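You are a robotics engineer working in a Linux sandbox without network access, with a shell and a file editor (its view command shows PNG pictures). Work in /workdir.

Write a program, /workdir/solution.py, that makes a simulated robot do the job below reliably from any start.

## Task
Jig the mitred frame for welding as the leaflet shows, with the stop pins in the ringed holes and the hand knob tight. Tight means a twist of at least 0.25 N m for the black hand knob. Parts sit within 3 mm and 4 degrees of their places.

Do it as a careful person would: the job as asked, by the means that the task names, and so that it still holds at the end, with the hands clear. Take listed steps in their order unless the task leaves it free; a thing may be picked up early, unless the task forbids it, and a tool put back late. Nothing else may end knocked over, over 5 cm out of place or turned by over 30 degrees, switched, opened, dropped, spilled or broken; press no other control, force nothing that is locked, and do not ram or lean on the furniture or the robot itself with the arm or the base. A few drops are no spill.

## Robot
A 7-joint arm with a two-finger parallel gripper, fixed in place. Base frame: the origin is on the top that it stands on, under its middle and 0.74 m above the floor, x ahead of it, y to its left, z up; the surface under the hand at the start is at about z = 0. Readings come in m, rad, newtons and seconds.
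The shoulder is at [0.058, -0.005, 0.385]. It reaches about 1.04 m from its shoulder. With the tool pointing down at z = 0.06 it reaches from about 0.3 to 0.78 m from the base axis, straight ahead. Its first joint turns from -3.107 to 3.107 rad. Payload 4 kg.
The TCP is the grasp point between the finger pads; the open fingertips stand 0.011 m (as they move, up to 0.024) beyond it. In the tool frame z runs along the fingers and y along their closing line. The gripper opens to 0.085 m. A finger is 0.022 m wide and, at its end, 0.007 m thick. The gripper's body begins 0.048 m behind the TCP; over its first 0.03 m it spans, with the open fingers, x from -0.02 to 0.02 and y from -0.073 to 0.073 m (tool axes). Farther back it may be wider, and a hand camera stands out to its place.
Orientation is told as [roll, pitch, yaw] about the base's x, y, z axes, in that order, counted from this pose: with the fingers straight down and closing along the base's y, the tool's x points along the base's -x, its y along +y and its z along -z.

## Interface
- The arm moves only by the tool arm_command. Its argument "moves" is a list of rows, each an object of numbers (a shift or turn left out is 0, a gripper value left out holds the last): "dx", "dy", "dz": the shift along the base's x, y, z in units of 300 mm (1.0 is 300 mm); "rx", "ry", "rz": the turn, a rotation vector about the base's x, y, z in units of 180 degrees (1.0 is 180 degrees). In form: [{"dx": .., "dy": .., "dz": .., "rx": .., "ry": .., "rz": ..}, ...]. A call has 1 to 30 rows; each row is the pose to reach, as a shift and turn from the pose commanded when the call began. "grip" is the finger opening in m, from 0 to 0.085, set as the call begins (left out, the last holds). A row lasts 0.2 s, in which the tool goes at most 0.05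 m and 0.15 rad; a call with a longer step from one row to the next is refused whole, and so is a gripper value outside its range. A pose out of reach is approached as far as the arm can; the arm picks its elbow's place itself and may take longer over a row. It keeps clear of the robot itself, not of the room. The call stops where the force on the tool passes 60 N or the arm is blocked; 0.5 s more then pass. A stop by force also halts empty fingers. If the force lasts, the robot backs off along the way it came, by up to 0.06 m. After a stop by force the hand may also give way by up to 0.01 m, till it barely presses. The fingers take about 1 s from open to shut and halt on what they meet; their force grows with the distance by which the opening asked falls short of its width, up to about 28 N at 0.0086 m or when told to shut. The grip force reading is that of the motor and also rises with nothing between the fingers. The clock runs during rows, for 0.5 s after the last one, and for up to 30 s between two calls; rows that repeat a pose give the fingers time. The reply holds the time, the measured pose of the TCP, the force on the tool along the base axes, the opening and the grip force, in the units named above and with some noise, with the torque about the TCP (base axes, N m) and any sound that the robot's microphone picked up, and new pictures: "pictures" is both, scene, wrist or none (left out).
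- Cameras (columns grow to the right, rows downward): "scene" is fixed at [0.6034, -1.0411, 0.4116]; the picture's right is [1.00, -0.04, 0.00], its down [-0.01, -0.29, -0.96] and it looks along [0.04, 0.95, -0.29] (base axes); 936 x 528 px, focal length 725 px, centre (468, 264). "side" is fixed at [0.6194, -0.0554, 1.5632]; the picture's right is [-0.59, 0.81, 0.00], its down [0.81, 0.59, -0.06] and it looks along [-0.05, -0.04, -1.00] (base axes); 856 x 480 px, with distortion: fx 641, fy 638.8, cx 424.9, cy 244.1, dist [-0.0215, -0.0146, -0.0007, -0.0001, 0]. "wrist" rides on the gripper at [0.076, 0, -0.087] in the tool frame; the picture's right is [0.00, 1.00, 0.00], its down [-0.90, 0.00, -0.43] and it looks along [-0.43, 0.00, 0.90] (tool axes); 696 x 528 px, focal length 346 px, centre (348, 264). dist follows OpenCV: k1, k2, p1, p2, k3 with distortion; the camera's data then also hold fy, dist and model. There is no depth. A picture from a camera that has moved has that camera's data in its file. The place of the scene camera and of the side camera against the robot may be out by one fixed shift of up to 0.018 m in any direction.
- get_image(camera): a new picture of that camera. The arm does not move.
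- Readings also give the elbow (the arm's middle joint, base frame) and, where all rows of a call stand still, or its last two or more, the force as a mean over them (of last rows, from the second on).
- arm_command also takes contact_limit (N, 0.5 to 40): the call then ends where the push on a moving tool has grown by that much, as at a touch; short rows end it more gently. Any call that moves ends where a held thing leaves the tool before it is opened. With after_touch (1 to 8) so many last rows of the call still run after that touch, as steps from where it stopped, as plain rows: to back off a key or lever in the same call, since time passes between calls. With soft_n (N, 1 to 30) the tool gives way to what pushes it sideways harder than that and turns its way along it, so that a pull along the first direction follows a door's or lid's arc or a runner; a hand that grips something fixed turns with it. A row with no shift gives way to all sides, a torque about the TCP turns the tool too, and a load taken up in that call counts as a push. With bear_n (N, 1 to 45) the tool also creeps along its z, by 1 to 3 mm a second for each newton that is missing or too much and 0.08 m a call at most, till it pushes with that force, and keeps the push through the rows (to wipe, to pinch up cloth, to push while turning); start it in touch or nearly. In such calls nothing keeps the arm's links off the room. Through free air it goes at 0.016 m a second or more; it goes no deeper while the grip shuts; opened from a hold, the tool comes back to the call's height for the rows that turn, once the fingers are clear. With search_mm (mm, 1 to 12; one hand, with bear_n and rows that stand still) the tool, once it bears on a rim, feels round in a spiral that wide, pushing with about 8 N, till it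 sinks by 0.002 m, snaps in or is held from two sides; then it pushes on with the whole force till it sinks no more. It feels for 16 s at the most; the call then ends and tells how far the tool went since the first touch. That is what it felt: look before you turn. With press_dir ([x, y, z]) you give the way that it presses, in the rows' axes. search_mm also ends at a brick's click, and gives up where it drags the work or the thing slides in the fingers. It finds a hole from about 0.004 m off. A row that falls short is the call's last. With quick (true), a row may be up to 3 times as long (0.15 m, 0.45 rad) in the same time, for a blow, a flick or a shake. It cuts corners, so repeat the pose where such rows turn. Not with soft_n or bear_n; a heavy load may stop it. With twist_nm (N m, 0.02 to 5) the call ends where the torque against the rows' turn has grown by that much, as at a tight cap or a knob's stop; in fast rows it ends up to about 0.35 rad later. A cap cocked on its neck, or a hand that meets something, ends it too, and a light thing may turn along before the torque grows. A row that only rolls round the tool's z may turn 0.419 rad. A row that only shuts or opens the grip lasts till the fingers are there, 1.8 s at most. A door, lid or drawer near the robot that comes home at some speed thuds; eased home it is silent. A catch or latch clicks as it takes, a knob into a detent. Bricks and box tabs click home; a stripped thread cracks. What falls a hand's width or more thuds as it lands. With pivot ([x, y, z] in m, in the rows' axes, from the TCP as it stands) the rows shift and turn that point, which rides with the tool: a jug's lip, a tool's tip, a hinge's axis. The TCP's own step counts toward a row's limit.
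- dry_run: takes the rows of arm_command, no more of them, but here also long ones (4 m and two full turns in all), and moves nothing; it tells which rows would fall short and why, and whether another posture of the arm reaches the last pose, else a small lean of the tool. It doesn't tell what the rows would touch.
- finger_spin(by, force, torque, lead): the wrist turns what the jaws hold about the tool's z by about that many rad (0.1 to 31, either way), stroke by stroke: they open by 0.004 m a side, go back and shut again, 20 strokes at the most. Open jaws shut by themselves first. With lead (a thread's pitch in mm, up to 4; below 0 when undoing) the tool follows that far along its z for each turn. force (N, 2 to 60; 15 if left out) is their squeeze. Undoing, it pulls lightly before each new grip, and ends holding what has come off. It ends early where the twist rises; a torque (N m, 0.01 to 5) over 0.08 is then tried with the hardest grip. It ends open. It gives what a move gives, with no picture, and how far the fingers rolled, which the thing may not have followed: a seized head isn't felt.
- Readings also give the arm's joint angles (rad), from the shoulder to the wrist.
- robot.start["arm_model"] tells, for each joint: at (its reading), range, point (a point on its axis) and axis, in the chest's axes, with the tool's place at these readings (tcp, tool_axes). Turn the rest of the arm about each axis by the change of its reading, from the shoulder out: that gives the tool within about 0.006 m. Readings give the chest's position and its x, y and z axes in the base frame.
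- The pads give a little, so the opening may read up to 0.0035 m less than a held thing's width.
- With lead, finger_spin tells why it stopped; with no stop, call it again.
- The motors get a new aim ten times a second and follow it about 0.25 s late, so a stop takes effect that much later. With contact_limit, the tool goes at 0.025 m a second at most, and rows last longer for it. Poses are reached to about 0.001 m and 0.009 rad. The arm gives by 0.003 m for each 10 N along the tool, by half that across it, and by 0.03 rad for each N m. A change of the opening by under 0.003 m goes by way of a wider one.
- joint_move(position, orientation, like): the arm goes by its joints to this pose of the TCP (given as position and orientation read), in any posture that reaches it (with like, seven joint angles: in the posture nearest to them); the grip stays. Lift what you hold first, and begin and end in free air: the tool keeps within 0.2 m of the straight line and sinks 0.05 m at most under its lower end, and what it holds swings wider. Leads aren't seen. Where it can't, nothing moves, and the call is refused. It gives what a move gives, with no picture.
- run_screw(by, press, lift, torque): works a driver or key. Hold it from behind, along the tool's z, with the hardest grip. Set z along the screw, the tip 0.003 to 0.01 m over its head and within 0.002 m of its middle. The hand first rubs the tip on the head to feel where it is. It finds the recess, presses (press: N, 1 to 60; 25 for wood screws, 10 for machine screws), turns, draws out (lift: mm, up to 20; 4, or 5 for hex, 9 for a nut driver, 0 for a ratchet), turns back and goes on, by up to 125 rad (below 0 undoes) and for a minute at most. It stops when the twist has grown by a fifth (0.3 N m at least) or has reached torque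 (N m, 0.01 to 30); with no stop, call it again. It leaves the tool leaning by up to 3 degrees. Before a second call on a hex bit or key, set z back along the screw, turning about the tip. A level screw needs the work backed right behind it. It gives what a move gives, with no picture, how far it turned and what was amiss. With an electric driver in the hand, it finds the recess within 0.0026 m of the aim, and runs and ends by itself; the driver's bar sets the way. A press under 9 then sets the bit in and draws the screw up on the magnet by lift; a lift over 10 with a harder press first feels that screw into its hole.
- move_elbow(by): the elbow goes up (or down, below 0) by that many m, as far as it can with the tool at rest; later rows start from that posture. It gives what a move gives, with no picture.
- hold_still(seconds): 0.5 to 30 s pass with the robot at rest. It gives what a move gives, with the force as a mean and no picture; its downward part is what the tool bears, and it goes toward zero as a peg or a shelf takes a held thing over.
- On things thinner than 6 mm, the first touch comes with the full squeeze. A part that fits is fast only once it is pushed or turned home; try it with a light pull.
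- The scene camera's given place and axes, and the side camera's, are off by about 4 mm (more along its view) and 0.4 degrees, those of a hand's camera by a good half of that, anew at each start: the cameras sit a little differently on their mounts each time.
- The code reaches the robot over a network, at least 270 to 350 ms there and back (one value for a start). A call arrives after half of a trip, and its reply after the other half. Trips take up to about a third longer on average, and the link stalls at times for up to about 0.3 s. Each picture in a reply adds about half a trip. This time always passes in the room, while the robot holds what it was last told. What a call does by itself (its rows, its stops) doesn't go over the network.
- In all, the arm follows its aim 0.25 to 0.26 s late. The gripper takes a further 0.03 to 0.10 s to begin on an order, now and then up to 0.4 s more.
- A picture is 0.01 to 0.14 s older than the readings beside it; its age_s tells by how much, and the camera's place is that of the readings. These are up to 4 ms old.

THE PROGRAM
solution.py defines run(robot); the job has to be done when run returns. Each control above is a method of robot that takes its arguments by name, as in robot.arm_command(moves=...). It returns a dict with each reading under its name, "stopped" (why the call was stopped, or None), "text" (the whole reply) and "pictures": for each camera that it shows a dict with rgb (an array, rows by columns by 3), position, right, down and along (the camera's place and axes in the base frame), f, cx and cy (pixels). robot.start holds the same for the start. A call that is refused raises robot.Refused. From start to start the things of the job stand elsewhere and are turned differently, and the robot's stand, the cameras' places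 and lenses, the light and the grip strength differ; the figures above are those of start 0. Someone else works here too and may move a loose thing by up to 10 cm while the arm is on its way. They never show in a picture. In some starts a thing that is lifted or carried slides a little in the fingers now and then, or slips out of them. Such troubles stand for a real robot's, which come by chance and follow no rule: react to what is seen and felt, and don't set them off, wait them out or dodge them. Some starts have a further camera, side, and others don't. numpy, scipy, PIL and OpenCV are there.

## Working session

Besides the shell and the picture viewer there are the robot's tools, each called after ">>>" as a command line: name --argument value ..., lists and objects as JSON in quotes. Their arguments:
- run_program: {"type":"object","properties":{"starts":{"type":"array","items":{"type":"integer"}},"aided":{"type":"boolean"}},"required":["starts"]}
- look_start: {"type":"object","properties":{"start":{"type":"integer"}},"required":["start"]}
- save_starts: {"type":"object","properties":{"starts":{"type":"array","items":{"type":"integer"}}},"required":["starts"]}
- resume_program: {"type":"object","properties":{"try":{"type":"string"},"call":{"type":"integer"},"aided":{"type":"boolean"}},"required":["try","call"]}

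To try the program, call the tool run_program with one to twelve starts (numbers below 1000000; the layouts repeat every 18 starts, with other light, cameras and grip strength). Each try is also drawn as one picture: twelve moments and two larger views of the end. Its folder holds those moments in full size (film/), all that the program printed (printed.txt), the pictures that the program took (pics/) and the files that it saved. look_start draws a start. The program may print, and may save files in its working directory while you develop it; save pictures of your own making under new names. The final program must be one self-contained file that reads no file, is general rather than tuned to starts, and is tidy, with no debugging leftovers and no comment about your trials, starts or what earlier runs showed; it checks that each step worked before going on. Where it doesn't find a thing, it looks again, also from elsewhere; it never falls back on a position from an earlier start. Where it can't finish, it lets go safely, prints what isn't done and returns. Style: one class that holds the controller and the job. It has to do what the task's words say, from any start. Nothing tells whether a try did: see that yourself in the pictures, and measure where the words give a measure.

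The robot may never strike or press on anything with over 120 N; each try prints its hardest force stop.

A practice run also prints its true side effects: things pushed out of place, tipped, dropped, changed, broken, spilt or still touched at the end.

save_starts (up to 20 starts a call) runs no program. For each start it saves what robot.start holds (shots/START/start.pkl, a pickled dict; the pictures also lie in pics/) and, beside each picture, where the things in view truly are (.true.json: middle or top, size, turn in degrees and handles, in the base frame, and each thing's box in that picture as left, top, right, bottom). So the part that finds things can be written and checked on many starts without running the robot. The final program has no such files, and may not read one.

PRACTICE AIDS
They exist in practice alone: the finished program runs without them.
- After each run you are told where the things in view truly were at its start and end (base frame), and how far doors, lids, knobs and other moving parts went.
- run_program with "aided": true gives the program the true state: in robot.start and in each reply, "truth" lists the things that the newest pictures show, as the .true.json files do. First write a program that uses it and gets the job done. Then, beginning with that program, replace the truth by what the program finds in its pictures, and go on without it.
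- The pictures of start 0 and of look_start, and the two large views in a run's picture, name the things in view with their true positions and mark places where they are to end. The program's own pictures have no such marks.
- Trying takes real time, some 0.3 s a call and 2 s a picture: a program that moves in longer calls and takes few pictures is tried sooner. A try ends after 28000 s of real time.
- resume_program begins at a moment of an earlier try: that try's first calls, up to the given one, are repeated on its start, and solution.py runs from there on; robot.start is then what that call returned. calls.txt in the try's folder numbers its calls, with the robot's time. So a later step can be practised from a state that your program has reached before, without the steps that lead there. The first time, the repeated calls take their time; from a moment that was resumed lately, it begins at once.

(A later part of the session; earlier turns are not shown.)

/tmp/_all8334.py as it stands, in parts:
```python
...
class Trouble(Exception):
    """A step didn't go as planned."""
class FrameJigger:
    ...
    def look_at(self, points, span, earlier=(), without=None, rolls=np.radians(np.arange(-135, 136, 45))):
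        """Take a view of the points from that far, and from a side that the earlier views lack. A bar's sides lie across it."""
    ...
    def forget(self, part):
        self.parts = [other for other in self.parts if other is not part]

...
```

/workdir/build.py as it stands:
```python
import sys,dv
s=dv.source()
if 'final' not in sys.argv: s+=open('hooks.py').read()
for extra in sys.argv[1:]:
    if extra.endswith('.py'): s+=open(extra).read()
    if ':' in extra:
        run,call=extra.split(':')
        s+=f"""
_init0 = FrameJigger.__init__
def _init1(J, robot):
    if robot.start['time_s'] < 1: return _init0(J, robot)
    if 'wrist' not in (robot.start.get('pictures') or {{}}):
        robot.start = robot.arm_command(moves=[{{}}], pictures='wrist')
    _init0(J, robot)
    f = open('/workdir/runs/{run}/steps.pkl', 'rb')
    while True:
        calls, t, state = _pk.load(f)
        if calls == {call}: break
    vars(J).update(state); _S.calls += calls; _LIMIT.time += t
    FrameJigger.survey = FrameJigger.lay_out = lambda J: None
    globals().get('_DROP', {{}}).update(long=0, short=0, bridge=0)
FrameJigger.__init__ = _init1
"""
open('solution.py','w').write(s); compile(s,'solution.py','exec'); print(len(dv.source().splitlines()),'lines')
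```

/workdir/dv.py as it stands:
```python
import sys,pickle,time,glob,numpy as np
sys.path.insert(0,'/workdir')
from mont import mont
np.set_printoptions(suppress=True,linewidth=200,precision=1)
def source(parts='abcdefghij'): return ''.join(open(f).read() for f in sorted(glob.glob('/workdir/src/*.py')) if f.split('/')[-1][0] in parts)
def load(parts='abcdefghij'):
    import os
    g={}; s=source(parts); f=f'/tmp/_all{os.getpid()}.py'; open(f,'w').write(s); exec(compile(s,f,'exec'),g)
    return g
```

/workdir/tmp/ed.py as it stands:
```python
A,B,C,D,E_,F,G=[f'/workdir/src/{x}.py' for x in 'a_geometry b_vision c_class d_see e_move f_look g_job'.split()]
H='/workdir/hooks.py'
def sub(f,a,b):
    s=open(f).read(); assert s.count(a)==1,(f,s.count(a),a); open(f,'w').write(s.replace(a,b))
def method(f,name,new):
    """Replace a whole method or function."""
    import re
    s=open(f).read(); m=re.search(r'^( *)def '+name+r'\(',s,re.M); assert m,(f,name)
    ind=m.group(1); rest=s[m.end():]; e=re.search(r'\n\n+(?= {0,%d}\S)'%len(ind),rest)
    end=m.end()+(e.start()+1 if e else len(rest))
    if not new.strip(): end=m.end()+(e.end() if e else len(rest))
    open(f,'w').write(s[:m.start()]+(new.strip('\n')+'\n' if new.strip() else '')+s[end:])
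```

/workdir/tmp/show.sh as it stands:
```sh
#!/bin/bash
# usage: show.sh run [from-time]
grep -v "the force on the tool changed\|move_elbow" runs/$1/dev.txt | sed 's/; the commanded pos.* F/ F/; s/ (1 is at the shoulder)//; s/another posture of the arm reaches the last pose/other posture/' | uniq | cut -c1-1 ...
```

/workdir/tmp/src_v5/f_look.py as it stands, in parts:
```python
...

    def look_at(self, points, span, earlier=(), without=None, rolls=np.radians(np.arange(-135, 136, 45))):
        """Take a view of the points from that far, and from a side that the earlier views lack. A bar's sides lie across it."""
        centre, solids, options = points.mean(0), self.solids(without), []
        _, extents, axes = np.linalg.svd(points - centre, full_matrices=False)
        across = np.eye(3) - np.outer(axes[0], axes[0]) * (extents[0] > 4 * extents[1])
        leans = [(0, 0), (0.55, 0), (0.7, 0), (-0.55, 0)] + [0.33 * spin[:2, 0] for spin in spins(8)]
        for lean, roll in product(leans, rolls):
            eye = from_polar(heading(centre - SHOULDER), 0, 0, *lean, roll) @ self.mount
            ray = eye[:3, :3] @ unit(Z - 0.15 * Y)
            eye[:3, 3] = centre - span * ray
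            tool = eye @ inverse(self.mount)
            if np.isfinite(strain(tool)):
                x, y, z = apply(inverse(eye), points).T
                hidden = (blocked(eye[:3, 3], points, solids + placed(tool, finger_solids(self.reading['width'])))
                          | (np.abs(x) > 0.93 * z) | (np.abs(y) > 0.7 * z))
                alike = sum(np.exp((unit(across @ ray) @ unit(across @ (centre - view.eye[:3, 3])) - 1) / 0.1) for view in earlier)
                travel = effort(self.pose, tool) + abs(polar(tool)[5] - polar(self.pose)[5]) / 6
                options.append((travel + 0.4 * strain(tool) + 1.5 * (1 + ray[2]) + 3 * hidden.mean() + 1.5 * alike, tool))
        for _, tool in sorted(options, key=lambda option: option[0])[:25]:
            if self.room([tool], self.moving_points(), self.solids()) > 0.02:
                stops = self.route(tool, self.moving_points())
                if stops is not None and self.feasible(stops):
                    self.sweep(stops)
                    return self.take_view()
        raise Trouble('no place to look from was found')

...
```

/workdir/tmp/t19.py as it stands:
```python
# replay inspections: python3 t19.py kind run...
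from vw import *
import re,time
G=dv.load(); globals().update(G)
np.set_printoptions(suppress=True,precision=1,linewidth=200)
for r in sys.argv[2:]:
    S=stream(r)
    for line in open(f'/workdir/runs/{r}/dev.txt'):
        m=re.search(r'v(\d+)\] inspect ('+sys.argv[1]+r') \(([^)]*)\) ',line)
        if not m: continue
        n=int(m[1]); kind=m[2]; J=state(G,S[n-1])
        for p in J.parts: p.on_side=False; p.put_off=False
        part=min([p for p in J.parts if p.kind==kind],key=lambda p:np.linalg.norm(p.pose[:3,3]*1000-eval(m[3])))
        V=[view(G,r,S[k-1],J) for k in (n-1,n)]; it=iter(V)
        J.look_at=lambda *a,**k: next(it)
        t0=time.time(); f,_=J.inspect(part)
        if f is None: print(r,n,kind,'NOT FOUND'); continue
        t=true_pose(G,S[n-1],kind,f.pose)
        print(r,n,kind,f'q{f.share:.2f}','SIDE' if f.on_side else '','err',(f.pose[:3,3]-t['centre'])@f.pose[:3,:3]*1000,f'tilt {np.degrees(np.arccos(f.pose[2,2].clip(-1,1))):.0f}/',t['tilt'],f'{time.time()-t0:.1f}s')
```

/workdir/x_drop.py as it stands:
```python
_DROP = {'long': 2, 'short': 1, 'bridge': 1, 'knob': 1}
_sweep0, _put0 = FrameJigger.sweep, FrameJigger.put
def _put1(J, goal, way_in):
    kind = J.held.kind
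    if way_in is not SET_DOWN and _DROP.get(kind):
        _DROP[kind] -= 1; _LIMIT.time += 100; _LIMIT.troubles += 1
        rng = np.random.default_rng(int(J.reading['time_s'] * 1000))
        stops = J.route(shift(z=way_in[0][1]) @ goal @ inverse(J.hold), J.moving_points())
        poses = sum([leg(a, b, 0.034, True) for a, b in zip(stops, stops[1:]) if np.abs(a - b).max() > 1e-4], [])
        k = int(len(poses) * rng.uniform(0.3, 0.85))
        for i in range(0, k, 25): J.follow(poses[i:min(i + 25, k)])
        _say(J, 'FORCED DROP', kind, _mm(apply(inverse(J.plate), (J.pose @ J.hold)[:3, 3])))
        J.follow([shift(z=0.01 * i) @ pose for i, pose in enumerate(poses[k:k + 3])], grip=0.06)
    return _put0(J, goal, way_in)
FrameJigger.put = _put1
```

View /workdir/tmp/o.png

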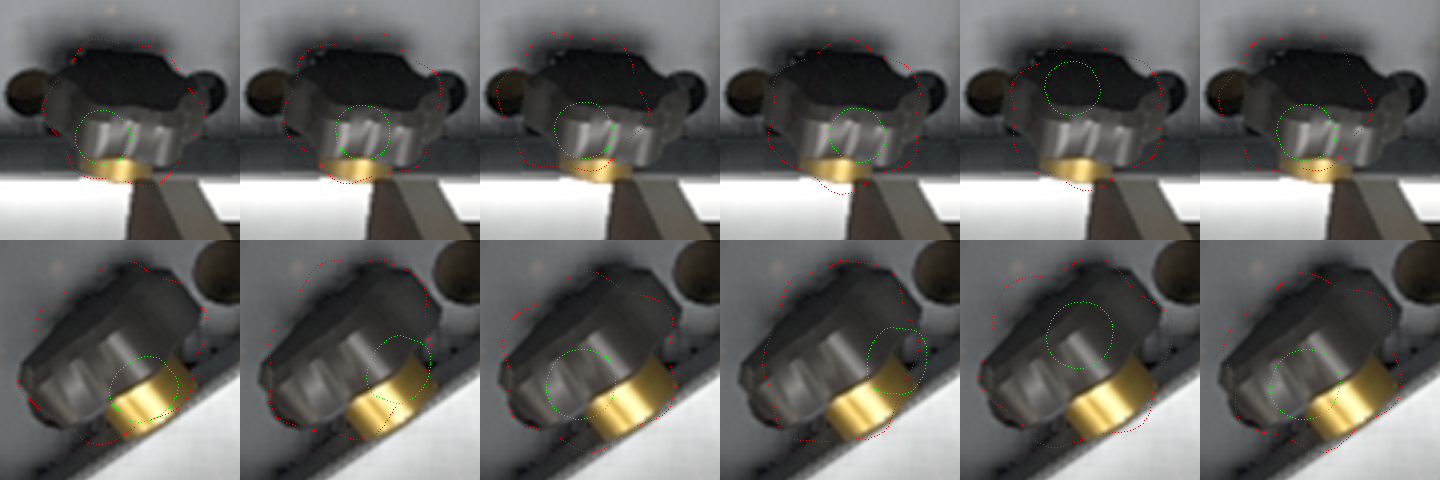

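```bash
cd /workdir/tmp; export OMP_NUM_THREADS=1; cat > e1.py <<'EOF'
from ed import *
sub(F,'''    def look_at(self, points, span, earlier=(), without=None, rolls=np.radians(np.arange(-135, 136, 45))):
        """Take a view of the points from that far, and from a side that the earlier views lack. A bar's sides lie across it."""
        centre, solids, options = points.mean(0), self.solids(without), []''','''    def look_at(self, points, span, earlier=(), part=None, rolls=np.radians(np.arange(-135, 136, 45))):
        """Take a view of the points from that far, and from a side that the earlier views lack.

        A bar's sides lie across it. A loose part that can't be looked at is given up as a false find.
        """
        centre, solids, options = points.mean(0), self.solids(part), []''')
sub(F,'''        raise Trouble('no place to look from was found')''','''        if part and part.slot is None:
            self.forget(part)
        raise Trouble('no place to look from was found')''')
EOF
python3 e1.py; python3 t19.py knob 018_start54; cd ..; python3 build.py x_drop.py
```

```text
018_start54 94 knob q0.89  err [ 0.1  0.5 -0.1] tilt 0/ 0 5.3s
018_start54 97 knob q0.93  err [ 0.1 -0.  -0.1] tilt 0/ 0 2.9s
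018_start54 100 knob q0.80  err [-0.5  0.1 -0.8] tilt 55/ 54 3.0s
018_start54 102 knob q0.90  err [-0.7  0.5 -1.3] tilt 55/ 54 2.9s
018_start54 105 knob q0.74  err [-0.5  0.4 -1.1] tilt 55/ 55 3.2s
018_start54 125 knob q0.56  err [ 0.2 -0.4  0.4] tilt 55/ 55 5.5s
018_start54 135 knob q0.73  err [-0.1 -0.1 -0.3] tilt 55/ 55 5.6s
018_start54 138 knob q0.78  err [-0.4  0.6 -1.1] tilt 55/ 55 5.1s
018_start54 150 knob q0.71  err [-0.4  0.1 -0.8] tilt 55/ 55 5.4s
018_start54 170 knob q0.70  err [-0.3  0.2 -0.7] tilt 55/ 55 5.5s
018_start54 190 knob q0.70  err [-0.4  0.2 -0.8] tilt 55/ 55 5.5s
018_start54 200 knob q0.57  err [ 0.1 -0.6  0.4] tilt 55/ 55 5.4s
018_start54 203 knob q0.83  err [-0.5  0.5 -1.1] tilt 55/ 55 2.9s
018_start54 215 knob q0.82  err [-0.7  0.5 -1.3] tilt 55/ 55 2.8s
018_start54 225 knob q0.85  err [-0.7  0.3 -1.2] tilt 55/ 55 2.8s
018_start54 237 knob q0.83  err [-0.6  0.5 -1.2] tilt 55/ 55 2.9s
018_start54 247 knob q0.80  err [-0.6  0.4 -1.2] tilt 55/ 55 2.9s
018_start54 259 knob q0.85  err [-0.5  0.4 -1.1] tilt 55/ 55 2.9s
018_start54 269 knob q0.81  err [-0.6  0.5 -1.3] tilt 55/ 55 2.9s
1762 lines
```

>>> run_program --starts '[60,70]' --aided true

```text
start 60: the program ran to its end; ended at 1174 s after 605 calls; force stops 0; side effects: none; picture: runs/022_start60/film.png
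truly, at the start (base frame, m): stop pin middle [0.344, 0.324, 0.03], turned -120.0 degrees; stop pin middle [0.377, 0.366, 0.03], turned 69.0 degrees; stop pin middle [0.057, 0.366, 0.03], turned -174.0 degrees; stop pin middle [0.209, 0.228, 0.03], turned -6.0 degrees; stop pin middle [0.106, 0.402, 0.013], turned 47.0 degrees; stop pin middle [0.151, 0.483, 0.03], turned -19.0 degrees; long mitred tube middle [0.669, -0.15, 0.013], turned 48.0 degrees; long mitred tube middle [0.687, -0.29, 0.013], turned 40.0 degrees; short mitred tube middle [0.543, -0.038, 0.013], turned 44.0 degrees; short mitred tube middle [0.558, -0.144, 0.013], turned 52.0 degrees; red clamp bridge middle [0.085, 0.269, 0.017], turned -45.0 degrees; black hand knob middle [0.303, -0.045, 0.014], turned 72.0 degrees; fixture leaflet middle [0.613, 0.221, 0.133], turned -45.0 degrees
truly, at the end (base frame, m): stop pin middle [0.491, -0.032, 0.052], turned -169.0 degrees; stop pin middle [0.385, -0.067, 0.052], turned -71.0 degrees; stop pin middle [0.28, 0.18, 0.052], turned 145.0 degrees; stop pin middle [0.386, 0.216, 0.052], turned -40.0 degrees; stop pin middle [0.527, 0.074, 0.052], turned -84.0 degrees; stop pin middle [0.244, 0.074, 0.052], turned -79.0 degrees; long mitred tube middle [0.333, 0.021, 0.055], turned -45.0 degrees; long mitred tube middle [0.439, 0.126, 0.055], turned -45.0 degrees; short mitred tube middle [0.49, -0.062, 0.013], turned 40.0 degrees; short mitred tube middle [0.299, 0.164, 0.055], turned 45.0 degrees; red clamp bridge middle [0.085, 0.269, 0.017], turned -45.0 degrees; black hand knob middle [0.303, -0.045, 0.014], turned 72.0 degrees
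the long slipped from the fingers; trying again
the long slipped from the fingers; trying again
the long is no longer where it was; trying again
the long is no longer where it was; trying again
the short slipped from the fingers; trying again
EXC <run_path>._Abort: dev abort

start 70: the program ran to its end; ended at 1756 s after 975 calls; force stops 0; side effects: none; picture: runs/022_start70/film.png
truly, at the start (base frame, m): stop pin middle [0.46, 0.239, 0.03], turned 12.0 degrees; stop pin middle [0.559, 0.151, 0.03], turned 173.0 degrees; stop pin middle [0.402, 0.398, 0.03], turned 146.0 degrees; stop pin middle [0.381, 0.332, 0.03], turned -41.0 degrees; stop pin middle [0.241, 0.378, 0.03], turned -128.0 degrees; stop pin middle [0.318, 0.331, 0.03], turned 25.0 degrees; long mitred tube middle [0.771, -0.148, 0.013], turned 41.0 degrees; long mitred tube middle [0.692, -0.334, 0.013], turned 37.0 degrees; short mitred tube middle [0.779, -0.404, 0.013], turned 66.0 degrees; short mitred tube middle [0.546, -0.201, 0.013], turned -164.0 degrees; red clamp bridge middle [0.156, 0.198, 0.017], turned -45.0 degrees; black hand knob middle [0.239, 0.007, 0.014], turned 148.0 degrees; fixture leaflet middle [0.666, 0.242, 0.133], turned -46.0 degrees
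truly, at the end (base frame, m): stop pin middle [0.457, 0.145, 0.052], turned 10.0 degrees; stop pin middle [0.598, 0.003, 0.052], turned 157.0 degrees; stop pin middle [0.35, 0.11, 0.052], turned 116.0 degrees; stop pin middle [0.456, -0.138, 0.052], turned -113.0 degrees; stop pin middle [0.315, 0.003, 0.052], turned 161.0 degrees; stop pin middle [0.563, -0.103, 0.052], turned -45.0 degrees; long mitred tube middle [0.51, 0.056, 0.055], turned -45.0 degrees; long mitred tube middle [0.403, -0.049, 0.055], turned 135.0 degrees; short mitred tube middle [0.544, -0.085, 0.055], turned -136.0 degrees; short mitred tube middle [0.367, 0.092, 0.055], turned -135.0 degrees; red clamp bridge middle [0.457, 0.003, 0.072], turned -135.0 degrees; black hand knob middle [0.46, -0.05, 0.056], turned 142.0 degrees
the pin slipped from the fingers; trying again
the long slipped from the fingers; trying again
the long slipped from the fingers; trying again
the short slipped from the fingers; trying again
the short would not go down; trying again
the short slipped from the fingers; trying again
the short slipped from the fingers; trying again
the short would not go down; trying again
the short slipped from the fingers; trying again
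the bridge slipped from the fingers; trying again
the knob slipped from the fingers; trying again
EXC <run_path>._Abort: dev abort
```

```bash
cd /workdir; tmp/show.sh 022_start60 | grep -v "plan pin lean\|held saw\|picked\|let go\|inspect pin.*q0.[789]"; tmp/show.sh 022_start70 | grep -v "plan pin lean\|held saw\|picked\|let go\|inspect pin.*q0.[789]"
```

```text
[  14.2 c4 v0]  unwound [-0.469, 0.316, -0.689, 1.724, 0.216, 1.18, 2.862]
[  76.3 c36 v14] survey 11 plate (385.5,74.3,42.5) -44.99 mount [ 77.6   3.  -90.1] ['stand', 'plate', 'leaflet', 'wall', 'rack', 'cradle'] [] lacks ['knob']
[ 109.2 c37 v14] laid out
[ 186.1 c75 v18]  unwound [0.284, 1.021, -0.55, 2.391, 2.068, 1.283, -3.065]
[ 470.9 c239 v40] verified [0, 2, 2, 1, 1]
[ 483.1 c245 v42] inspect long (668.2,-150.2,13.0) moved(0.2,0.9,-0.0) q0.83 err(0.1,0.9,-0.0) tilt 0/0 dyaw 0.0 known 11
[ 483.1 c246 v42]  plan long lean0 roll62 grip(0.0,-0.0,16.5) open43 slide0 goal(-0.0,75.0,12.5) err(0.1,0.9,-0.0) tilt 0/0 dyaw 0.0
[ 492.6 c249 v43]  plan long lean0 roll62 grip(-0.0,0.0,16.5) open43 slide0 goal(-0.0,75.0,12.5) err(-0.1,0.8,-0.0) tilt 0/0 dyaw -0.2
[ 508.5 c258 v43] FORCED DROP long (281.5,73.2,86.8)
   TROUBLE the long slipped from the fingers c259
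[ 520.6 c267 v45] inspect long (599.7,-15.8,149.3) moved(58.4,-92.3,-136.3) q0.83 err(0.2,1.3,-0.0) tilt 0/0 dyaw -0.1 known 11
[ 530.3 c273 v47] inspect long (658.0,-108.1,13.0) moved(0.6,-0.5,-0.0) q0.87 err(0.1,0.5,-0.0) tilt 0/0 dyaw -0.1 known 11
[ 530.3 c274 v47]  plan long lean0 roll64 grip(-0.0,0.0,16.5) open43 slide0 goal(-0.0,75.0,12.5) err(0.1,0.5,-0.0) tilt 0/0 dyaw -0.1
[ 537.2 c277 v48]  plan long lean0 roll64 grip(0.0,0.0,16.5) open43 slide0 goal(-0.0,75.0,12.5) err(-0.5,0.3,-0.0) tilt 0/0 dyaw -0.5
[ 555.2 c285 v48] FORCED DROP long (25.9,15.6,85.5)
   TROUBLE the long slipped from the fingers c286
[ 567.0 c294 v50]  mitres 0.1
[ 567.0 c294 v50] inspect long (408.4,91.4,150.1) moved(29.2,5.8,-95.1) q0.77 SIDE err(1.1,-0.7,-0.0) tilt 0/90 dyaw 0.2 known 12
[ 586.9 c300 v52]  mitres 0.14
[ 586.9 c300 v52] inspect long (437.6,97.2,55.0) moved(0.1,-0.2,0.0) q0.80 SIDE err(-0.9,0.6,-0.0) tilt 0/90 dyaw 0.5 known 12
[ 586.9 c300 v52]  rolled False
[ 586.9 c301 v52]  plan long lean0 roll-51 grip(0.0,0.0,16.5) open43 slide0 goal(218.3,-197.8,-29.5) err(-0.9,0.6,-0.0) tilt 0/90 dyaw 0.5
[ 601.1 c304 v53]  plan long lean0 roll-51 grip(0.0,0.0,16.5) open43 slide0 goal(218.3,-197.8,-29.5) err(-0.9,0.6,-0.0) tilt 0/90 dyaw 0.5
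[ 643.4 c330 v55]  mitres 0.14
[ 643.4 c330 v55] inspect long (399.9,-220.5,12.7) moved(-0.7,-0.7,0.3) q0.64 SIDE err(1.5,1.1,-0.0) tilt 0/90 dyaw -0.2 known 12
   TROUBLE the long is no longer where it was c332
[ 668.1 c338 v58]  mitres 0.18
[ 668.1 c338 v58] inspect long (399.2,-221.2,13.0) moved(0.6,0.3,-0.0) q0.66 SIDE err(-1.1,-0.6,-0.0) tilt 0/90 dyaw -0.3 known 12
   TROUBLE the long is no longer where it was c340
[ 692.9 c346 v61]  mitres 0.12
[ 692.9 c346 v61] inspect long (399.8,-220.9,13.0) moved(0.2,-0.2,-0.0) q0.67 SIDE err(-0.8,-0.6,-0.0) tilt 0/90 dyaw -0.2 known 12
[ 717.3 c352 v62]  rolled True
[ 729.4 c358 v64] inspect long (407.1,-209.0,13.0) moved(0.8,0.4,-0.0) q0.73 err(-0.2,0.6,-0.0) tilt 0/180 dyaw -0.4 known 12
[ 729.4 c359 v64]  plan long lean0 roll3 grip(-0.0,-0.0,16.5) open43 slide0 goal(0.0,-75.0,12.5) err(-0.2,0.6,-0.0) tilt 0/180 dyaw -0.4
[ 735.2 c362 v65]  plan long lean0 roll3 grip(0.0,0.0,16.5) open43 slide0 goal(0.0,-75.0,12.5) err(0.2,0.7,-0.0) tilt 0/180 dyaw -0.3
[ 777.7 c390 v66]  check long BAD (-1.7,-0.1,0.0) q0.80 err(0.3,0.2,-0.0) tilt 0/180 dyaw 0.1
[ 787.5 c396 v68] inspect long (333.7,20.1,55.0) moved(0.1,0.1,0.0) q0.91 err(0.3,-0.0,-0.0) tilt 0/180 dyaw 0.2 known 12
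[ 787.5 c397 v68]  plan long lean0 roll-49 grip(0.0,-0.0,16.5) open43 slide2 goal(0.0,-75.0,12.5) err(0.3,-0.0,-0.0) tilt 0/180 dyaw 0.2
[ 793.4 c400 v69]  plan long lean0 roll-49 grip(0.0,-0.0,16.5) open43 slide2 goal(0.0,-75.0,12.5) err(0.4,-0.1,-0.0) tilt 0/180 dyaw 0.2
[ 817.2 c415 v70]  check long OK (-0.8,-0.1,0.0) q0.80 err(-0.3,0.1,-0.0) tilt 0/180 dyaw 0.1
[ 827.6 c421 v72] inspect long (685.6,-290.3,13.0) moved(0.8,0.4,0.0) q0.78 err(-0.4,0.5,-0.0) tilt 0/0 dyaw 0.0 known 12
[ 827.6 c422 v72]  plan long lean0 roll65 grip(0.0,0.0,16.5) open43 slide0 goal(-0.0,75.0,12.5) err(-0.4,0.5,-0.0) tilt 0/0 dyaw 0.0
[ 834.2 c425 v73]  plan long lean0 roll65 grip(0.0,0.0,16.5) open43 slide0 goal(-0.0,75.0,12.5) err(-1.0,0.5,-0.0) tilt 0/0 dyaw -0.2
[ 872.6 c447 v74]  check long BAD (1.9,-0.3,-0.0) q0.85 err(0.7,0.3,-0.0) tilt 0/0 dyaw -0.1
[ 879.7 c453 v76] inspect long (439.7,125.7,55.0) moved(-0.6,0.6,0.0) q0.90 err(-0.2,0.3,-0.0) tilt 0/0 dyaw -0.2 known 12
[ 890.2 c459 v78] verified [0, 0, 2, 1, 1]
[ 900.8 c465 v80] inspect short (542.5,-38.1,13.0) moved(0.6,0.0,0.0) q0.77 err(0.0,-0.1,-0.0) tilt 0/0 dyaw -0.0 known 12
[ 900.8 c465 v80]  plan short None err(0.0,-0.1,-0.0) tilt 0/0 dyaw -0.0
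[ 911.0 c471 v82] inspect short (557.4,-144.5,13.0) moved(0.2,-0.2,0.0) q0.82 err(-0.8,-0.1,-0.0) tilt 0/0 dyaw -0.5 known 12
[ 911.0 c472 v82]  plan short lean0 roll65 grip(30.0,0.0,20.0) open43 slide0 goal(-124.7,0.0,12.5) err(-0.8,-0.1,-0.0) tilt 0/0 dyaw -0.5
[ 916.5 c475 v83]  plan short lean0 roll65 grip(30.0,0.0,20.0) open43 slide0 goal(-124.7,0.0,12.5) err(-0.5,0.2,-0.0) tilt 0/0 dyaw -0.5
[ 931.8 c484 v83] FORCED DROP short (173.2,17.5,86.2)
   TROUBLE the short slipped from the fingers c485
[ 943.7 c493 v85]  mitres 0.07
[ 943.7 c493 v85] inspect short (473.8,36.7,150.0) moved(148.5,-133.2,-137.0) q0.76 SIDE err(-0.9,1.6,-0.0) tilt 0/90 dyaw -0.0 known 12
[ 958.5 c499 v87]  mitres 0.03
[ 958.5 c499 v87] inspect short (622.2,-96.5,13.0) moved(1.2,0.1,-0.0) q0.68 SIDE err(-0.0,0.8,-0.0) tilt 0/90 dyaw -0.2 known 12
[ 986.0 c506 v88]  rolled True
[ 997.0 c513 v90] inspect short (613.9,-86.1,13.0) moved(3.0,-2.8,-0.0) q0.74 err(0.0,0.1,-0.0) tilt 0/0 dyaw -0.3 known 12
[ 997.0 c514 v90]  plan short lean0 roll47 grip(30.0,0.0,20.0) open43 slide0 goal(-124.7,0.0,12.5) err(0.0,0.1,-0.0) tilt 0/0 dyaw -0.3
[1007.7 c518 v91]  plan short lean0 roll46 grip(30.0,-0.0,20.0) open43 slide0 goal(-124.7,0.0,12.5) err(-0.5,-0.3,-0.0) tilt 0/0 dyaw -1.0
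[1044.1 c540 v92]  check short OK (1.1,-0.6,-0.0) q0.85 err(-1.2,-0.5,-0.0) tilt 0/0 dyaw 0.1
[1055.1 c547 v94] inspect short (543.1,-38.1,13.0) moved(-1.2,0.7,0.0) q0.81 err(0.4,0.6,-0.0) tilt 0/0 dyaw 0.5 known 12
[1055.1 c547 v94]  plan short None err(0.4,0.6,-0.0) tilt 0/0 dyaw 0.5
[1081.6 c556 v95]  shoved short (-107.0,-105.1,0.0) lean [ -2.3  11.2 -33. ]
[1089.7 c562 v97] inspect short (434.8,-142.5,13.0) NOT FOUND known 11
[1100.5 c566 v97]  unwound [0.222, 0.513, 0.304, 2.286, 0.63, 0.257, -1.717]
[1131.5 c582 v105] searched; lacks ['short']
[1137.0 c585 v105]  unwound [-0.812, 0.41, 0.042, 1.55, -0.033, 0.714, 0.03]
[1174.1 c605 v115] searched; lacks ['short']
Traceback (most recent call last):
  File "solution.py", line 1835, in run
    try: _run(_Robot(robot))
         ~~~~^^^^^^^^^^^^^^^
  File "solution.py", line 1762, in run
    FrameJigger(robot).run()
    ~~~~~~~~~~~~~~~~~~~~~~^^
  File "solution.py", line 1753, in run
    self.do_job()
    ~~~~~~~~~~~^^
  File "solution.py", line 1734, in do_job
    self.attempt(self.fetch, kind)
    ~~~~~~~~~~~~^^^^^^^^^^^^^^^^^^
  File "solution.py", line 1720, in attempt
    self.recover()
    ~~~~~~~~~~~~^^
  File "solution.py", line 1793, in g
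    b = before(J, *a, **k) if before else None
        ~~~~~~^^^^^^^^^^^^
  File "solution.py", line 1823, in _guard
    if _LIMIT.seen > _LIMIT.troubles or J.scans >= _LIMIT.scans or J.reading['time_s'] > _LIMIT.time: raise _Abort('dev abort')
                                                                                                      ^^^^^^^^^^^^^^^^^^^^^^^^^
<run_path>._Abort: dev abort

real 1230 cpu 193 calls 605 views 115
[  13.7 c4 v0]  unwound [-0.34, 0.525, -0.546, 1.428, 0.278, 1.265, 2.913]
[  80.7 c37 v14] survey 12 plate (456.2,3.6,41.7) -44.97 mount [ 71.5   0.5 -86.6] ['stand', 'plate', 'leaflet', 'wall', 'rack', 'cradle', 'clutter'] [] lacks []
[ 113.1 c38 v14] laid out
   TROUBLE the pin slipped from the fingers c200
      c201 arm_command {'contact_limit': 6} stopped in row 1: the held thing left the tool F [1.0, 0.4, 0.4] w 0.0002
[ 449.9 c243 v45] verified [0, 2, 2, 1, 1]
[ 460.4 c249 v47] inspect long (770.9,-147.7,12.2) moved(-0.9,-0.5,-0.0) q0.86 err(-0.8,0.5,-0.8) tilt 0/0 dyaw -0.4 known 12
[ 460.4 c250 v47]  plan long lean7 roll55 grip(-2.0,0.0,16.4) open43 slide0 goal(-0.0,75.0,12.5) err(-0.8,0.5,-0.8) tilt 0/0 dyaw -0.4
[ 466.4 c253 v48]  plan long lean7 roll55 grip(-2.0,0.0,16.4) open43 slide0 goal(-0.0,75.0,12.5) err(-1.2,0.5,-0.8) tilt 0/0 dyaw -0.5
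[ 481.6 c260 v48] FORCED DROP long (33.5,90.6,67.4)
   TROUBLE the long slipped from the fingers c261
[ 494.3 c269 v50] inspect long (514.5,55.3,127.8) moved(9.8,-25.6,-73.6) q0.85 err(-0.3,-0.7,-0.8) tilt 0/0 dyaw -0.4 known 12
[ 505.2 c276 v52] inspect long (524.3,29.7,54.2) moved(-0.2,0.3,-0.0) q0.90 err(-0.7,-0.6,-0.8) tilt 0/0 dyaw -0.7 known 12
[ 505.2 c277 v52]  plan long lean0 roll-42 grip(-0.0,0.0,16.5) open43 slide2 goal(-0.0,75.0,12.5) err(-0.7,-0.6,-0.8) tilt 0/0 dyaw -0.7
[ 513.3 c280 v53]  plan long lean0 roll-42 grip(0.0,0.0,16.5) open43 slide2 goal(-0.0,75.0,12.5) err(-0.4,-0.6,-0.8) tilt 0/0 dyaw -0.5
[ 532.0 c292 v53] FORCED DROP long (14.2,69.2,74.4)
   TROUBLE the long slipped from the fingers c293
[ 544.4 c301 v55] inspect long (509.6,57.7,119.5) moved(-3.3,-13.0,-65.3) q0.82 err(0.5,-0.0,-0.8) tilt 0/0 dyaw -0.2 known 12
[ 553.9 c307 v57] inspect long (506.3,44.7,54.2) moved(-0.6,0.3,-0.0) q0.96 err(-0.2,-0.1,-0.8) tilt 0/0 dyaw -0.3 known 12
[ 553.9 c308 v57]  plan long lean0 roll-49 grip(0.0,0.0,16.5) open43 slide0 goal(-0.0,75.0,12.5) err(-0.2,-0.1,-0.8) tilt 0/0 dyaw -0.3
[ 559.0 c311 v58]  plan long lean0 roll-49 grip(0.0,0.0,16.5) open43 slide0 goal(-0.0,75.0,12.5) err(0.4,-0.1,-0.8) tilt 0/0 dyaw -0.1
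[ 589.6 c331 v59]  check long OK (-0.2,-0.7,-0.0) q0.76 err(-1.2,-0.8,-0.8) tilt 0/0 dyaw -0.2
[ 600.0 c337 v61] inspect long (691.1,-334.7,12.2) moved(-0.6,0.5,-0.0) q0.80 err(-1.3,0.7,-0.8) tilt 0/0 dyaw 0.3 known 12
[ 600.0 c338 v61]  plan long lean0 roll-115 grip(0.0,0.0,16.5) open43 slide0 goal(-0.0,-75.0,12.5) err(-1.3,0.7,-0.8) tilt 0/0 dyaw 0.3
[ 609.9 c342 v62]  plan long lean0 roll-114 grip(0.0,0.0,16.5) open43 slide0 goal(-0.0,-75.0,12.5) err(0.0,0.8,-0.8) tilt 0/0 dyaw 0.8
[ 653.9 c366 v63]  check long OK (0.2,-0.6,-0.0) q0.89 err(0.4,0.3,-0.8) tilt 0/0 dyaw -0.2
[ 674.4 c379 v67] inspect long (508.6,56.3,54.2) moved(0.4,-0.0,0.0) q0.90 err(-0.9,-0.5,-0.8) tilt 0/0 dyaw 0.1 known 12
[ 674.4 c379 v67] verified [0, 0, 2, 1, 1]
[ 685.0 c385 v69] inspect short (546.6,-199.8,12.2) moved(-0.3,-1.2,0.0) q0.79 err(-0.3,0.2,-0.8) tilt 0/0 dyaw 0.4 known 12
[ 685.0 c386 v69]  plan short lean0 roll37 grip(-30.0,0.0,20.0) open43 slide6 goal(124.7,-0.0,12.5) err(-0.3,0.2,-0.8) tilt 0/0 dyaw 0.4
[ 692.3 c389 v70]  plan short lean0 roll37 grip(-30.0,0.0,20.0) open43 slide6 goal(124.7,-0.0,12.5) err(0.3,0.3,-0.8) tilt 0/0 dyaw 0.7
[ 707.3 c398 v70] FORCED DROP short (139.1,-10.7,67.4)
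   TROUBLE the short slipped from the fingers c399
[ 720.0 c407 v72]  mitres 0.05
[ 720.0 c407 v72] inspect short (544.8,-85.0,117.4) moved(15.0,15.3,-63.2) q0.74 SIDE err(-0.1,0.4,-0.8) tilt 0/90 dyaw 0.4 known 12
[ 735.1 c413 v74]  mitres 0.04
[ 735.1 c413 v74] inspect short (559.8,-69.6,54.2) moved(0.1,0.4,0.0) q0.77 SIDE err(0.1,0.7,-0.8) tilt 0/90 dyaw 0.0 known 12
[ 735.1 c413 v74]  rolled False
[ 735.1 c414 v74]  plan short lean0 roll33 grip(-38.0,0.0,20.0) open43 slide2 goal(245.6,-169.6,-29.5) err(0.1,0.7,-0.8) tilt 0/90 dyaw 0.0
[ 747.9 c417 v75]  plan short lean0 roll33 grip(-38.0,0.0,20.0) open43 slide2 goal(245.6,-169.6,-29.5) err(0.1,0.7,-0.8) tilt 0/90 dyaw 0.0
[ 788.4 c443 v77]  mitres 0.06
[ 788.4 c443 v77] inspect short (510.9,-290.7,12.6) moved(-0.1,-0.1,-0.4) q0.71 SIDE err(0.3,-0.1,-0.8) tilt 2/90 dyaw -0.8 known 12
[ 788.4 c443 v77]  rolled False
[ 788.4 c444 v77]  plan short lean2 roll2 grip(-30.0,-0.0,16.5) open43 slide0 goal(174.8,-240.3,-29.5) err(0.3,-0.1,-0.8) tilt 2/90 dyaw -0.8
[ 801.9 c447 v78]  plan short lean2 roll2 grip(-30.0,-0.0,16.5) open43 slide0 goal(174.8,-240.3,-29.5) err(0.3,-0.1,-0.8) tilt 2/90 dyaw -0.8
[ 834.3 c468 v80]  mitres 0.04
[ 834.3 c468 v80] inspect short (409.9,-290.4,11.2) moved(0.3,0.1,0.9) q0.70 SIDE err(-0.4,0.1,-0.9) tilt 2/90 dyaw -0.5 known 12
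[ 834.3 c468 v80]  rolled False
[ 834.3 c469 v80]  plan short lean2 roll9 grip(-30.0,0.0,16.5) open43 slide0 goal(245.6,-169.6,-29.5) err(-0.4,0.1,-0.9) tilt 2/90 dyaw -0.5
[ 847.6 c472 v81]  plan short lean2 roll9 grip(-30.0,0.0,16.5) open43 slide0 goal(245.6,-169.6,-29.5) err(-0.4,0.1,-0.9) tilt 2/90 dyaw -0.5
[ 883.2 c496 v83]  mitres 0.04
[ 883.2 c496 v83] inspect short (510.3,-290.9,11.2) moved(0.1,-0.5,1.6) q0.68 SIDE err(-0.5,0.1,-0.2) tilt 1/90 dyaw 0.8 known 12
[ 883.2 c496 v83]  rolled False
[ 883.2 c497 v83]  plan short lean1 roll3 grip(-30.0,0.0,16.5) open43 slide0 goal(174.8,-240.3,-29.5) err(-0.5,0.1,-0.2) tilt 1/90 dyaw 0.8
[ 896.2 c500 v84]  plan short lean1 roll3 grip(-30.0,0.0,16.5) open43 slide0 goal(174.8,-240.3,-29.5) err(-0.5,0.1,-0.2) tilt 1/90 dyaw 0.8
[ 936.9 c528 v86]  mitres 0.04
[ 936.9 c528 v86] inspect short (410.2,-289.5,12.3) moved(-0.5,0.0,-0.6) q0.69 SIDE err(-0.8,0.1,-1.3) tilt 2/90 dyaw -0.7 known 12
[ 936.9 c528 v86]  rolled False
[ 936.9 c529 v86]  plan short lean2 roll8 grip(-30.0,-0.0,16.5) open43 slide0 goal(245.6,-169.6,-29.5) err(-0.8,0.1,-1.3) tilt 2/90 dyaw -0.7
[ 950.8 c532 v87]  plan short lean2 roll8 grip(-30.0,-0.0,16.5) open43 slide0 goal(245.6,-169.6,-29.5) err(-0.8,0.1,-1.3) tilt 2/90 dyaw -0.7
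   TROUBLE the short would not go down c543
      c545 arm_command {} stopped in row 8: the held thing left the tool F [0.8, 0.5, 0.1] w 0.0
   TROUBLE the short slipped from the fingers c545
[ 989.6 c554 v89]  mitres 0.05
[ 989.6 c554 v89] inspect short (409.4,-240.5,41.7) moved(27.7,-17.2,-29.6) q0.57 SIDE err(-0.4,0.5,-0.8) tilt 0/90 dyaw 0.2 known 12
[1004.3 c560 v91]  mitres 0.06
[1004.3 c560 v91] inspect short (437.1,-257.6,12.2) moved(0.8,0.5,-0.3) q0.62 SIDE err(-0.9,-0.3,-1.1) tilt 3/90 dyaw 0.6 known 12
[1004.3 c560 v91]  rolled False
[1004.3 c561 v91]  plan short lean3 roll4 grip(-30.0,-0.0,16.5) open43 slide0 goal(68.8,-204.9,-29.5) err(-0.9,-0.3,-1.1) tilt 3/90 dyaw 0.6
[1017.8 c564 v92]  plan short lean3 roll4 grip(-30.0,-0.0,16.5) open43 slide0 goal(68.8,-204.9,-29.5) err(-0.9,-0.3,-1.1) tilt 3/90 dyaw 0.6
[1053.4 c588 v94]  mitres 0.05
[1053.4 c588 v94] inspect short (360.7,-190.2,10.3) moved(0.5,-0.7,1.9) q0.70 SIDE err(0.1,0.2,-0.8) tilt 0/90 dyaw -0.5 known 12
[1076.9 c594 v95]  rolled True
[1088.8 c600 v97] inspect short (368.2,-178.8,12.2) moved(-1.8,-3.3,-0.0) q0.74 err(0.9,-0.8,-0.8) tilt 0/180 dyaw -0.4 known 12
[1088.8 c601 v97]  plan short lean0 roll2 grip(30.0,-0.0,20.0) open43 slide0 goal(-124.7,0.0,12.5) err(0.9,-0.8,-0.8) tilt 0/180 dyaw -0.4
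[1094.4 c604 v98]  plan short lean0 roll3 grip(30.0,0.0,20.0) open43 slide0 goal(-124.7,0.0,12.5) err(2.7,-1.5,-0.8) tilt 0/180 dyaw 0.5
   TROUBLE the short slipped from the fingers c611
      c612 arm_command {'contact_limit': 6} stopped in row 1: the held thing left the tool F [0.3, 0.3, -0.2] w 0.0001
[1119.6 c619 v100] inspect short (368.1,-183.2,33.1) moved(-3.9,2.7,-20.9) q0.80 err(-1.0,0.0,-0.8) tilt 0/180 dyaw -0.2 known 12
[1130.8 c625 v102] inspect short (364.1,-180.5,12.2) moved(1.4,-1.9,0.0) q0.70 err(1.2,-1.0,-0.8) tilt 0/180 dyaw 0.4 known 12
[1130.8 c626 v102]  plan short lean0 roll3 grip(30.0,-0.0,20.0) open43 slide0 goal(-124.7,0.0,12.5) err(1.2,-1.0,-0.8) tilt 0/180 dyaw 0.4
[1136.4 c629 v103]  plan short lean0 roll4 grip(30.0,-0.0,20.0) open43 slide0 goal(-124.7,0.0,12.5) err(2.6,-1.3,-0.8) tilt 0/180 dyaw 1.2
   TROUBLE the short would not go down c644
[1194.7 c660 v105] inspect short (409.5,-240.3,12.1) moved(-2.7,1.8,0.1) q0.72 err(-0.4,0.4,-0.8) tilt 0/180 dyaw -0.4 known 12
[1194.7 c661 v105]  plan short lean0 roll4 grip(30.0,-0.0,20.0) open43 slide0 goal(-124.7,0.0,12.5) err(-0.4,0.4,-0.8) tilt 0/180 dyaw -0.4
[1200.4 c664 v106]  plan short lean0 roll4 grip(30.0,-0.0,20.0) open43 slide0 goal(-124.7,0.0,12.5) err(-0.2,0.7,-0.8) tilt 0/180 dyaw -0.2
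[1236.1 c685 v107]  check short OK (-0.9,0.7,-0.0) q0.78 err(-0.4,-0.2,-0.8) tilt 0/180 dyaw -0.5
[1248.3 c691 v109] inspect short (779.5,-403.6,12.2) moved(-1.1,-0.7,-0.0) q0.78 err(-0.5,0.4,-0.8) tilt 0/0 dyaw -0.3 known 12
[1248.3 c691 v109]  plan short None err(-0.5,0.4,-0.8) tilt 0/0 dyaw -0.3
[1275.0 c705 v110]  shoved short (-67.5,16.1,0.0) lean [25.8  0.9 16.8]
[1282.7 c711 v112] inspect short (710.9,-388.2,12.2) moved(3.3,-11.3,-0.0) q0.69 err(1.7,0.2,-0.8) tilt 0/0 dyaw 1.2 known 12
[1282.7 c712 v112]  plan short lean7 roll-40 grip(32.0,-0.0,16.4) open43 slide0 goal(124.7,-0.0,12.5) err(1.7,0.2,-0.8) tilt 0/0 dyaw 1.2
[1288.2 c715 v113]  plan short lean7 roll-41 grip(32.0,0.0,16.4) open43 slide0 goal(124.7,-0.0,12.5) err(-0.4,0.3,-0.8) tilt 0/0 dyaw -0.3
      c723 arm_command {} stopped in row 8: the held thing left the tool F [0.7, -0.1, 0.3] w 0.0
   TROUBLE the short slipped from the fingers c723
[1316.9 c732 v115] inspect short (707.5,-374.3,108.4) moved(8.2,-26.0,-96.2) q0.83 err(-0.2,0.3,-0.8) tilt 0/0 dyaw 0.5 known 12
[1328.9 c739 v117] inspect short (715.8,-400.3,12.2) moved(0.1,-0.2,0.0) q0.82 err(-0.5,0.3,-0.8) tilt 0/0 dyaw 0.2 known 12
[1328.9 c740 v117]  plan short lean7 roll-41 grip(32.0,-0.0,16.4) open43 slide0 goal(124.7,-0.0,12.5) err(-0.5,0.3,-0.8) tilt 0/0 dyaw 0.2
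[1335.4 c743 v118]  plan short lean7 roll-41 grip(32.0,0.0,16.4) open43 slide0 goal(124.7,-0.0,12.5) err(-0.9,0.4,-0.8) tilt 0/0 dyaw -0.0
[1371.6 c763 v119]  check short OK (0.8,-1.1,-0.0) q0.73 err(0.9,-0.4,-0.8) tilt 0/0 dyaw 0.5
[1381.0 c770 v121]  verify long q0.78 off(0.1,0.5,0.0) s1.00 err(-0.4,0.7,-0.8) tilt 0/0 dyaw -0.3
[1381.0 c770 v121]  verify long q0.82 off(2.0,0.4,0.0) s1.00 err(-0.2,-0.5,-0.8) tilt 0/0 dyaw -0.4
[1389.4 c776 v123] inspect long (509.0,56.3,54.2) moved(-1.0,1.4,-0.0) q0.79 err(0.2,-0.2,-0.8) tilt 0/0 dyaw -0.2 known 12
[1389.4 c776 v123]  verify short q0.84 off(0.3,0.9,0.0) s1.00 err(0.2,-0.0,-0.8) tilt 0/180 dyaw 0.2
[1389.4 c776 v123]  verify short q0.83 off(0.2,1.0,0.0) s1.00 err(0.3,-0.3,-0.8) tilt 0/0 dyaw 0.0
[1389.4 c776 v123] verified [0, 1, 0, 1, 1]
[1399.3 c783 v125] inspect long (508.0,57.7,54.2) moved(-0.0,0.1,0.0) q0.73 err(0.1,-0.2,-0.8) tilt 0/0 dyaw -0.4 known 12
[1399.3 c784 v125]  plan long lean0 roll-53 grip(0.0,-0.0,16.5) open43 slide0 goal(-0.0,75.0,12.5) err(0.1,-0.2,-0.8) tilt 0/0 dyaw -0.4
[1408.1 c787 v126]  plan long lean0 roll-53 grip(0.0,-0.0,16.5) open43 slide0 goal(-0.0,75.0,12.5) err(0.3,-0.1,-0.8) tilt 0/0 dyaw -0.2
[1436.6 c805 v127]  check long OK (-0.0,-1.1,-0.0) q0.79 err(-1.0,-1.2,-0.8) tilt 0/0 dyaw -0.1
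[1445.1 c811 v129]  verify long q0.76 off(0.0,0.6,0.0) s0.97 err(-0.5,0.8,-0.8) tilt 0/0 dyaw -0.3
[1445.1 c811 v129]  verify short q0.89 off(0.1,0.3,0.0) s1.00 err(0.6,-0.6,-0.8) tilt 0/180 dyaw 0.2
[1445.1 c811 v129]  verify short q0.85 off(0.4,0.3,0.0) s1.00 err(-0.2,0.3,-0.8) tilt 0/0 dyaw 0.2
[1445.1 c811 v129]  verify long q0.85 off(1.0,1.0,0.0) s1.00 err(0.0,-1.1,-0.8) tilt 0/0 dyaw 0.1
[1445.1 c811 v129] verified [0, 0, 0, 1, 1]
[1459.8 c818 v131] inspect bridge (156.3,197.7,16.7) moved(-2.3,1.6,0.0) q0.82 err(-1.9,1.3,-0.3) tilt 0/0 dyaw -0.0 known 12
[1459.8 c819 v131]  plan bridge lean12 roll80 grip(-24.0,-4.2,19.6) open48 slide2 goal(-0.0,0.0,30.0) err(-1.9,1.3,-0.3) tilt 0/0 dyaw -0.0
[1465.7 c822 v132]  plan bridge lean12 roll80 grip(-24.0,-4.2,19.6) open48 slide6 goal(-0.0,0.0,30.0) err(-0.4,-0.2,-0.3) tilt 0/0 dyaw 0.0
[1482.0 c831 v132] FORCED DROP bridge (-324.3,18.8,70.1)
   TROUBLE the bridge slipped from the fingers c832
[1494.8 c840 v134] inspect bridge (274.7,218.5,131.4) moved(-29.1,29.4,-103.2) q0.99 err(-0.4,-0.1,-0.8) tilt 1/0 dyaw 0.3 known 12
[1506.4 c847 v136] inspect bridge (245.6,247.9,28.2) moved(-0.4,0.0,0.3) q1.00 err(-0.7,-0.1,-0.5) tilt 0/0 dyaw 0.4 known 12
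[1506.4 c848 v136]  plan bridge lean0 roll71 grip(12.0,-0.0,20.0) open48 slide0 goal(-0.0,0.0,30.0) err(-0.7,-0.1,-0.5) tilt 0/0 dyaw 0.4
[1512.4 c851 v137]  plan bridge lean0 roll71 grip(12.0,0.0,20.0) open48 slide0 goal(-0.0,0.0,30.0) err(-0.4,-0.4,-0.6) tilt 0/0 dyaw 0.3
[1548.1 c873 v139]  check bridge OK (-0.3,-0.5,-0.0) q1.00 err(-0.7,-0.0,-0.3) tilt 0/0 dyaw 0.0
[1555.4 c879 v141] verified [0, 0, 0, 0, 1]
[1567.4 c885 v143] inspect knob (239.8,6.3,13.7) moved(-0.4,-0.0,0.0) q0.90 err(0.4,-0.8,-0.3) tilt 0/0 known 12
[1567.4 c885 v143]  plan knob None err(0.4,-0.8,-0.3) tilt 0/0
[1567.4 c886 v143]  plan knob lean15 roll26 grip(3.4,-1.4,20.5) open59 slide0 goal(139.5,-205.0,-28.0) err(0.4,-0.8,-0.3) tilt 0/0
[1582.2 c889 v144]  plan knob lean15 roll26 grip(3.4,-1.4,20.5) open59 slide0 goal(139.5,-205.0,-28.0) err(0.6,-0.5,-0.3) tilt 0/0
[1622.5 c913 v146] inspect knob (410.4,-239.7,13.6) moved(-0.1,0.5,0.1) q0.93 err(-0.8,-0.2,-0.3) tilt 0/0 known 12
[1622.5 c914 v146]  plan knob lean0 roll5 grip(0.0,-0.0,21.0) open59 slide0 goal(-0.0,0.0,58.0) err(-0.8,-0.2,-0.3) tilt 0/0
[1630.7 c917 v147]  plan knob lean0 roll5 grip(0.0,-0.0,21.0) open59 slide0 goal(-0.0,0.0,58.0) err(-0.8,-0.3,-0.3) tilt 0/0
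[1645.5 c924 v147] FORCED DROP knob (40.2,-35.1,79.7)
   TROUBLE the knob slipped from the fingers c925
[1657.5 c933 v149] inspect knob (456.9,-11.9,141.8) NOT FOUND known 11
[1666.6 c936 v149]  unwound [-0.339, 0.567, 0.112, 1.813, -0.456, 0.953, 0.716]
[1697.9 c952 v157] searched; lacks ['knob']
[1717.8 c955 v157]  unwound [-0.799, 0.41, 0.047, 1.548, -0.019, 0.717, 0.012]
[1755.2 c975 v167] searched; lacks []
Traceback (most recent call last):
  File "solution.py", line 1835, in run
    try: _run(_Robot(robot))
         ~~~~^^^^^^^^^^^^^^^
  File "solution.py", line 1762, in run
    FrameJigger(robot).run()
    ~~~~~~~~~~~~~~~~~~~~~~^^
  File "solution.py", line 1753, in run
    self.do_job()
    ~~~~~~~~~~~^^
  File "solution.py", line 1734, in do_job
    self.attempt(self.fetch, kind)
    ~~~~~~~~~~~~^^^^^^^^^^^^^^^^^^
  File "solution.py", line 1720, in attempt
    self.recover()
    ~~~~~~~~~~~~^^
  File "solution.py", line 1793, in g
    b = before(J, *a, **k) if before else None
        ~~~~~~^^^^^^^^^^^^
  File "solution.py", line 1823, in _guard
    if _LIMIT.seen > _LIMIT.troubles or J.scans >= _LIMIT.scans or J.reading['time_s'] > _LIMIT.time: raise _Abort('dev abort')
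                                                                                                      ^^^^^^^^^^^^^^^^^^^^^^^^^
<run_path>._Abort: dev abort

real 1807 cpu 260 calls 975 views 167
```

```bash
cd /workdir/tmp; sed -n 545,562p ../runs/022_start60/calls.txt | cut -c1-250; cat > t28.py <<'EOF'
from vw import *
import sys
ims=[]
for a in sys.argv[1:]:
    r,ns=a.split(':'); fs=sorted(glob.glob(f'/workdir/runs/{r}/pics/*_wrist.png'),key=lambda f:int(f.split('/')[-1].split('_')[0]))
    for n in ns.split(','):
        im=cv2.imread(fs[int(n)]); im=(255*(im/255.)**0.8).astype(np.uint8); cv2.putText(im,n,(10,30),0,1,(0,0,255),2); ims.append(im)
while len(ims)%2: ims.append(0*ims[0])
cv2.imwrite('o.png',np.vstack([np.hstack(ims[i:i+2]) for i in range(0,len(ims),2)]))
EOF
python3 t28.py 022_start60:93,95,96,97
```

```text
545 1051.9 s dry_run
546 1054.1 s arm_command
547 1055.1 s arm_command
548 1061.7 s dry_run
549 1065.7 s arm_command
550 1066.7 s arm_command
551 1068.7 s arm_command
552 1070.3 s arm_command
553 1071.8 s arm_command
554 1078.8 s arm_command
555 1080.0 s arm_command
556 1081.6 s arm_command
557 1082.0 s dry_run
558 1084.9 s arm_command
559 1085.8 s arm_command
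560 1086.5 s dry_run
561 1088.7 s arm_command
562 1089.7 s arm_command
```

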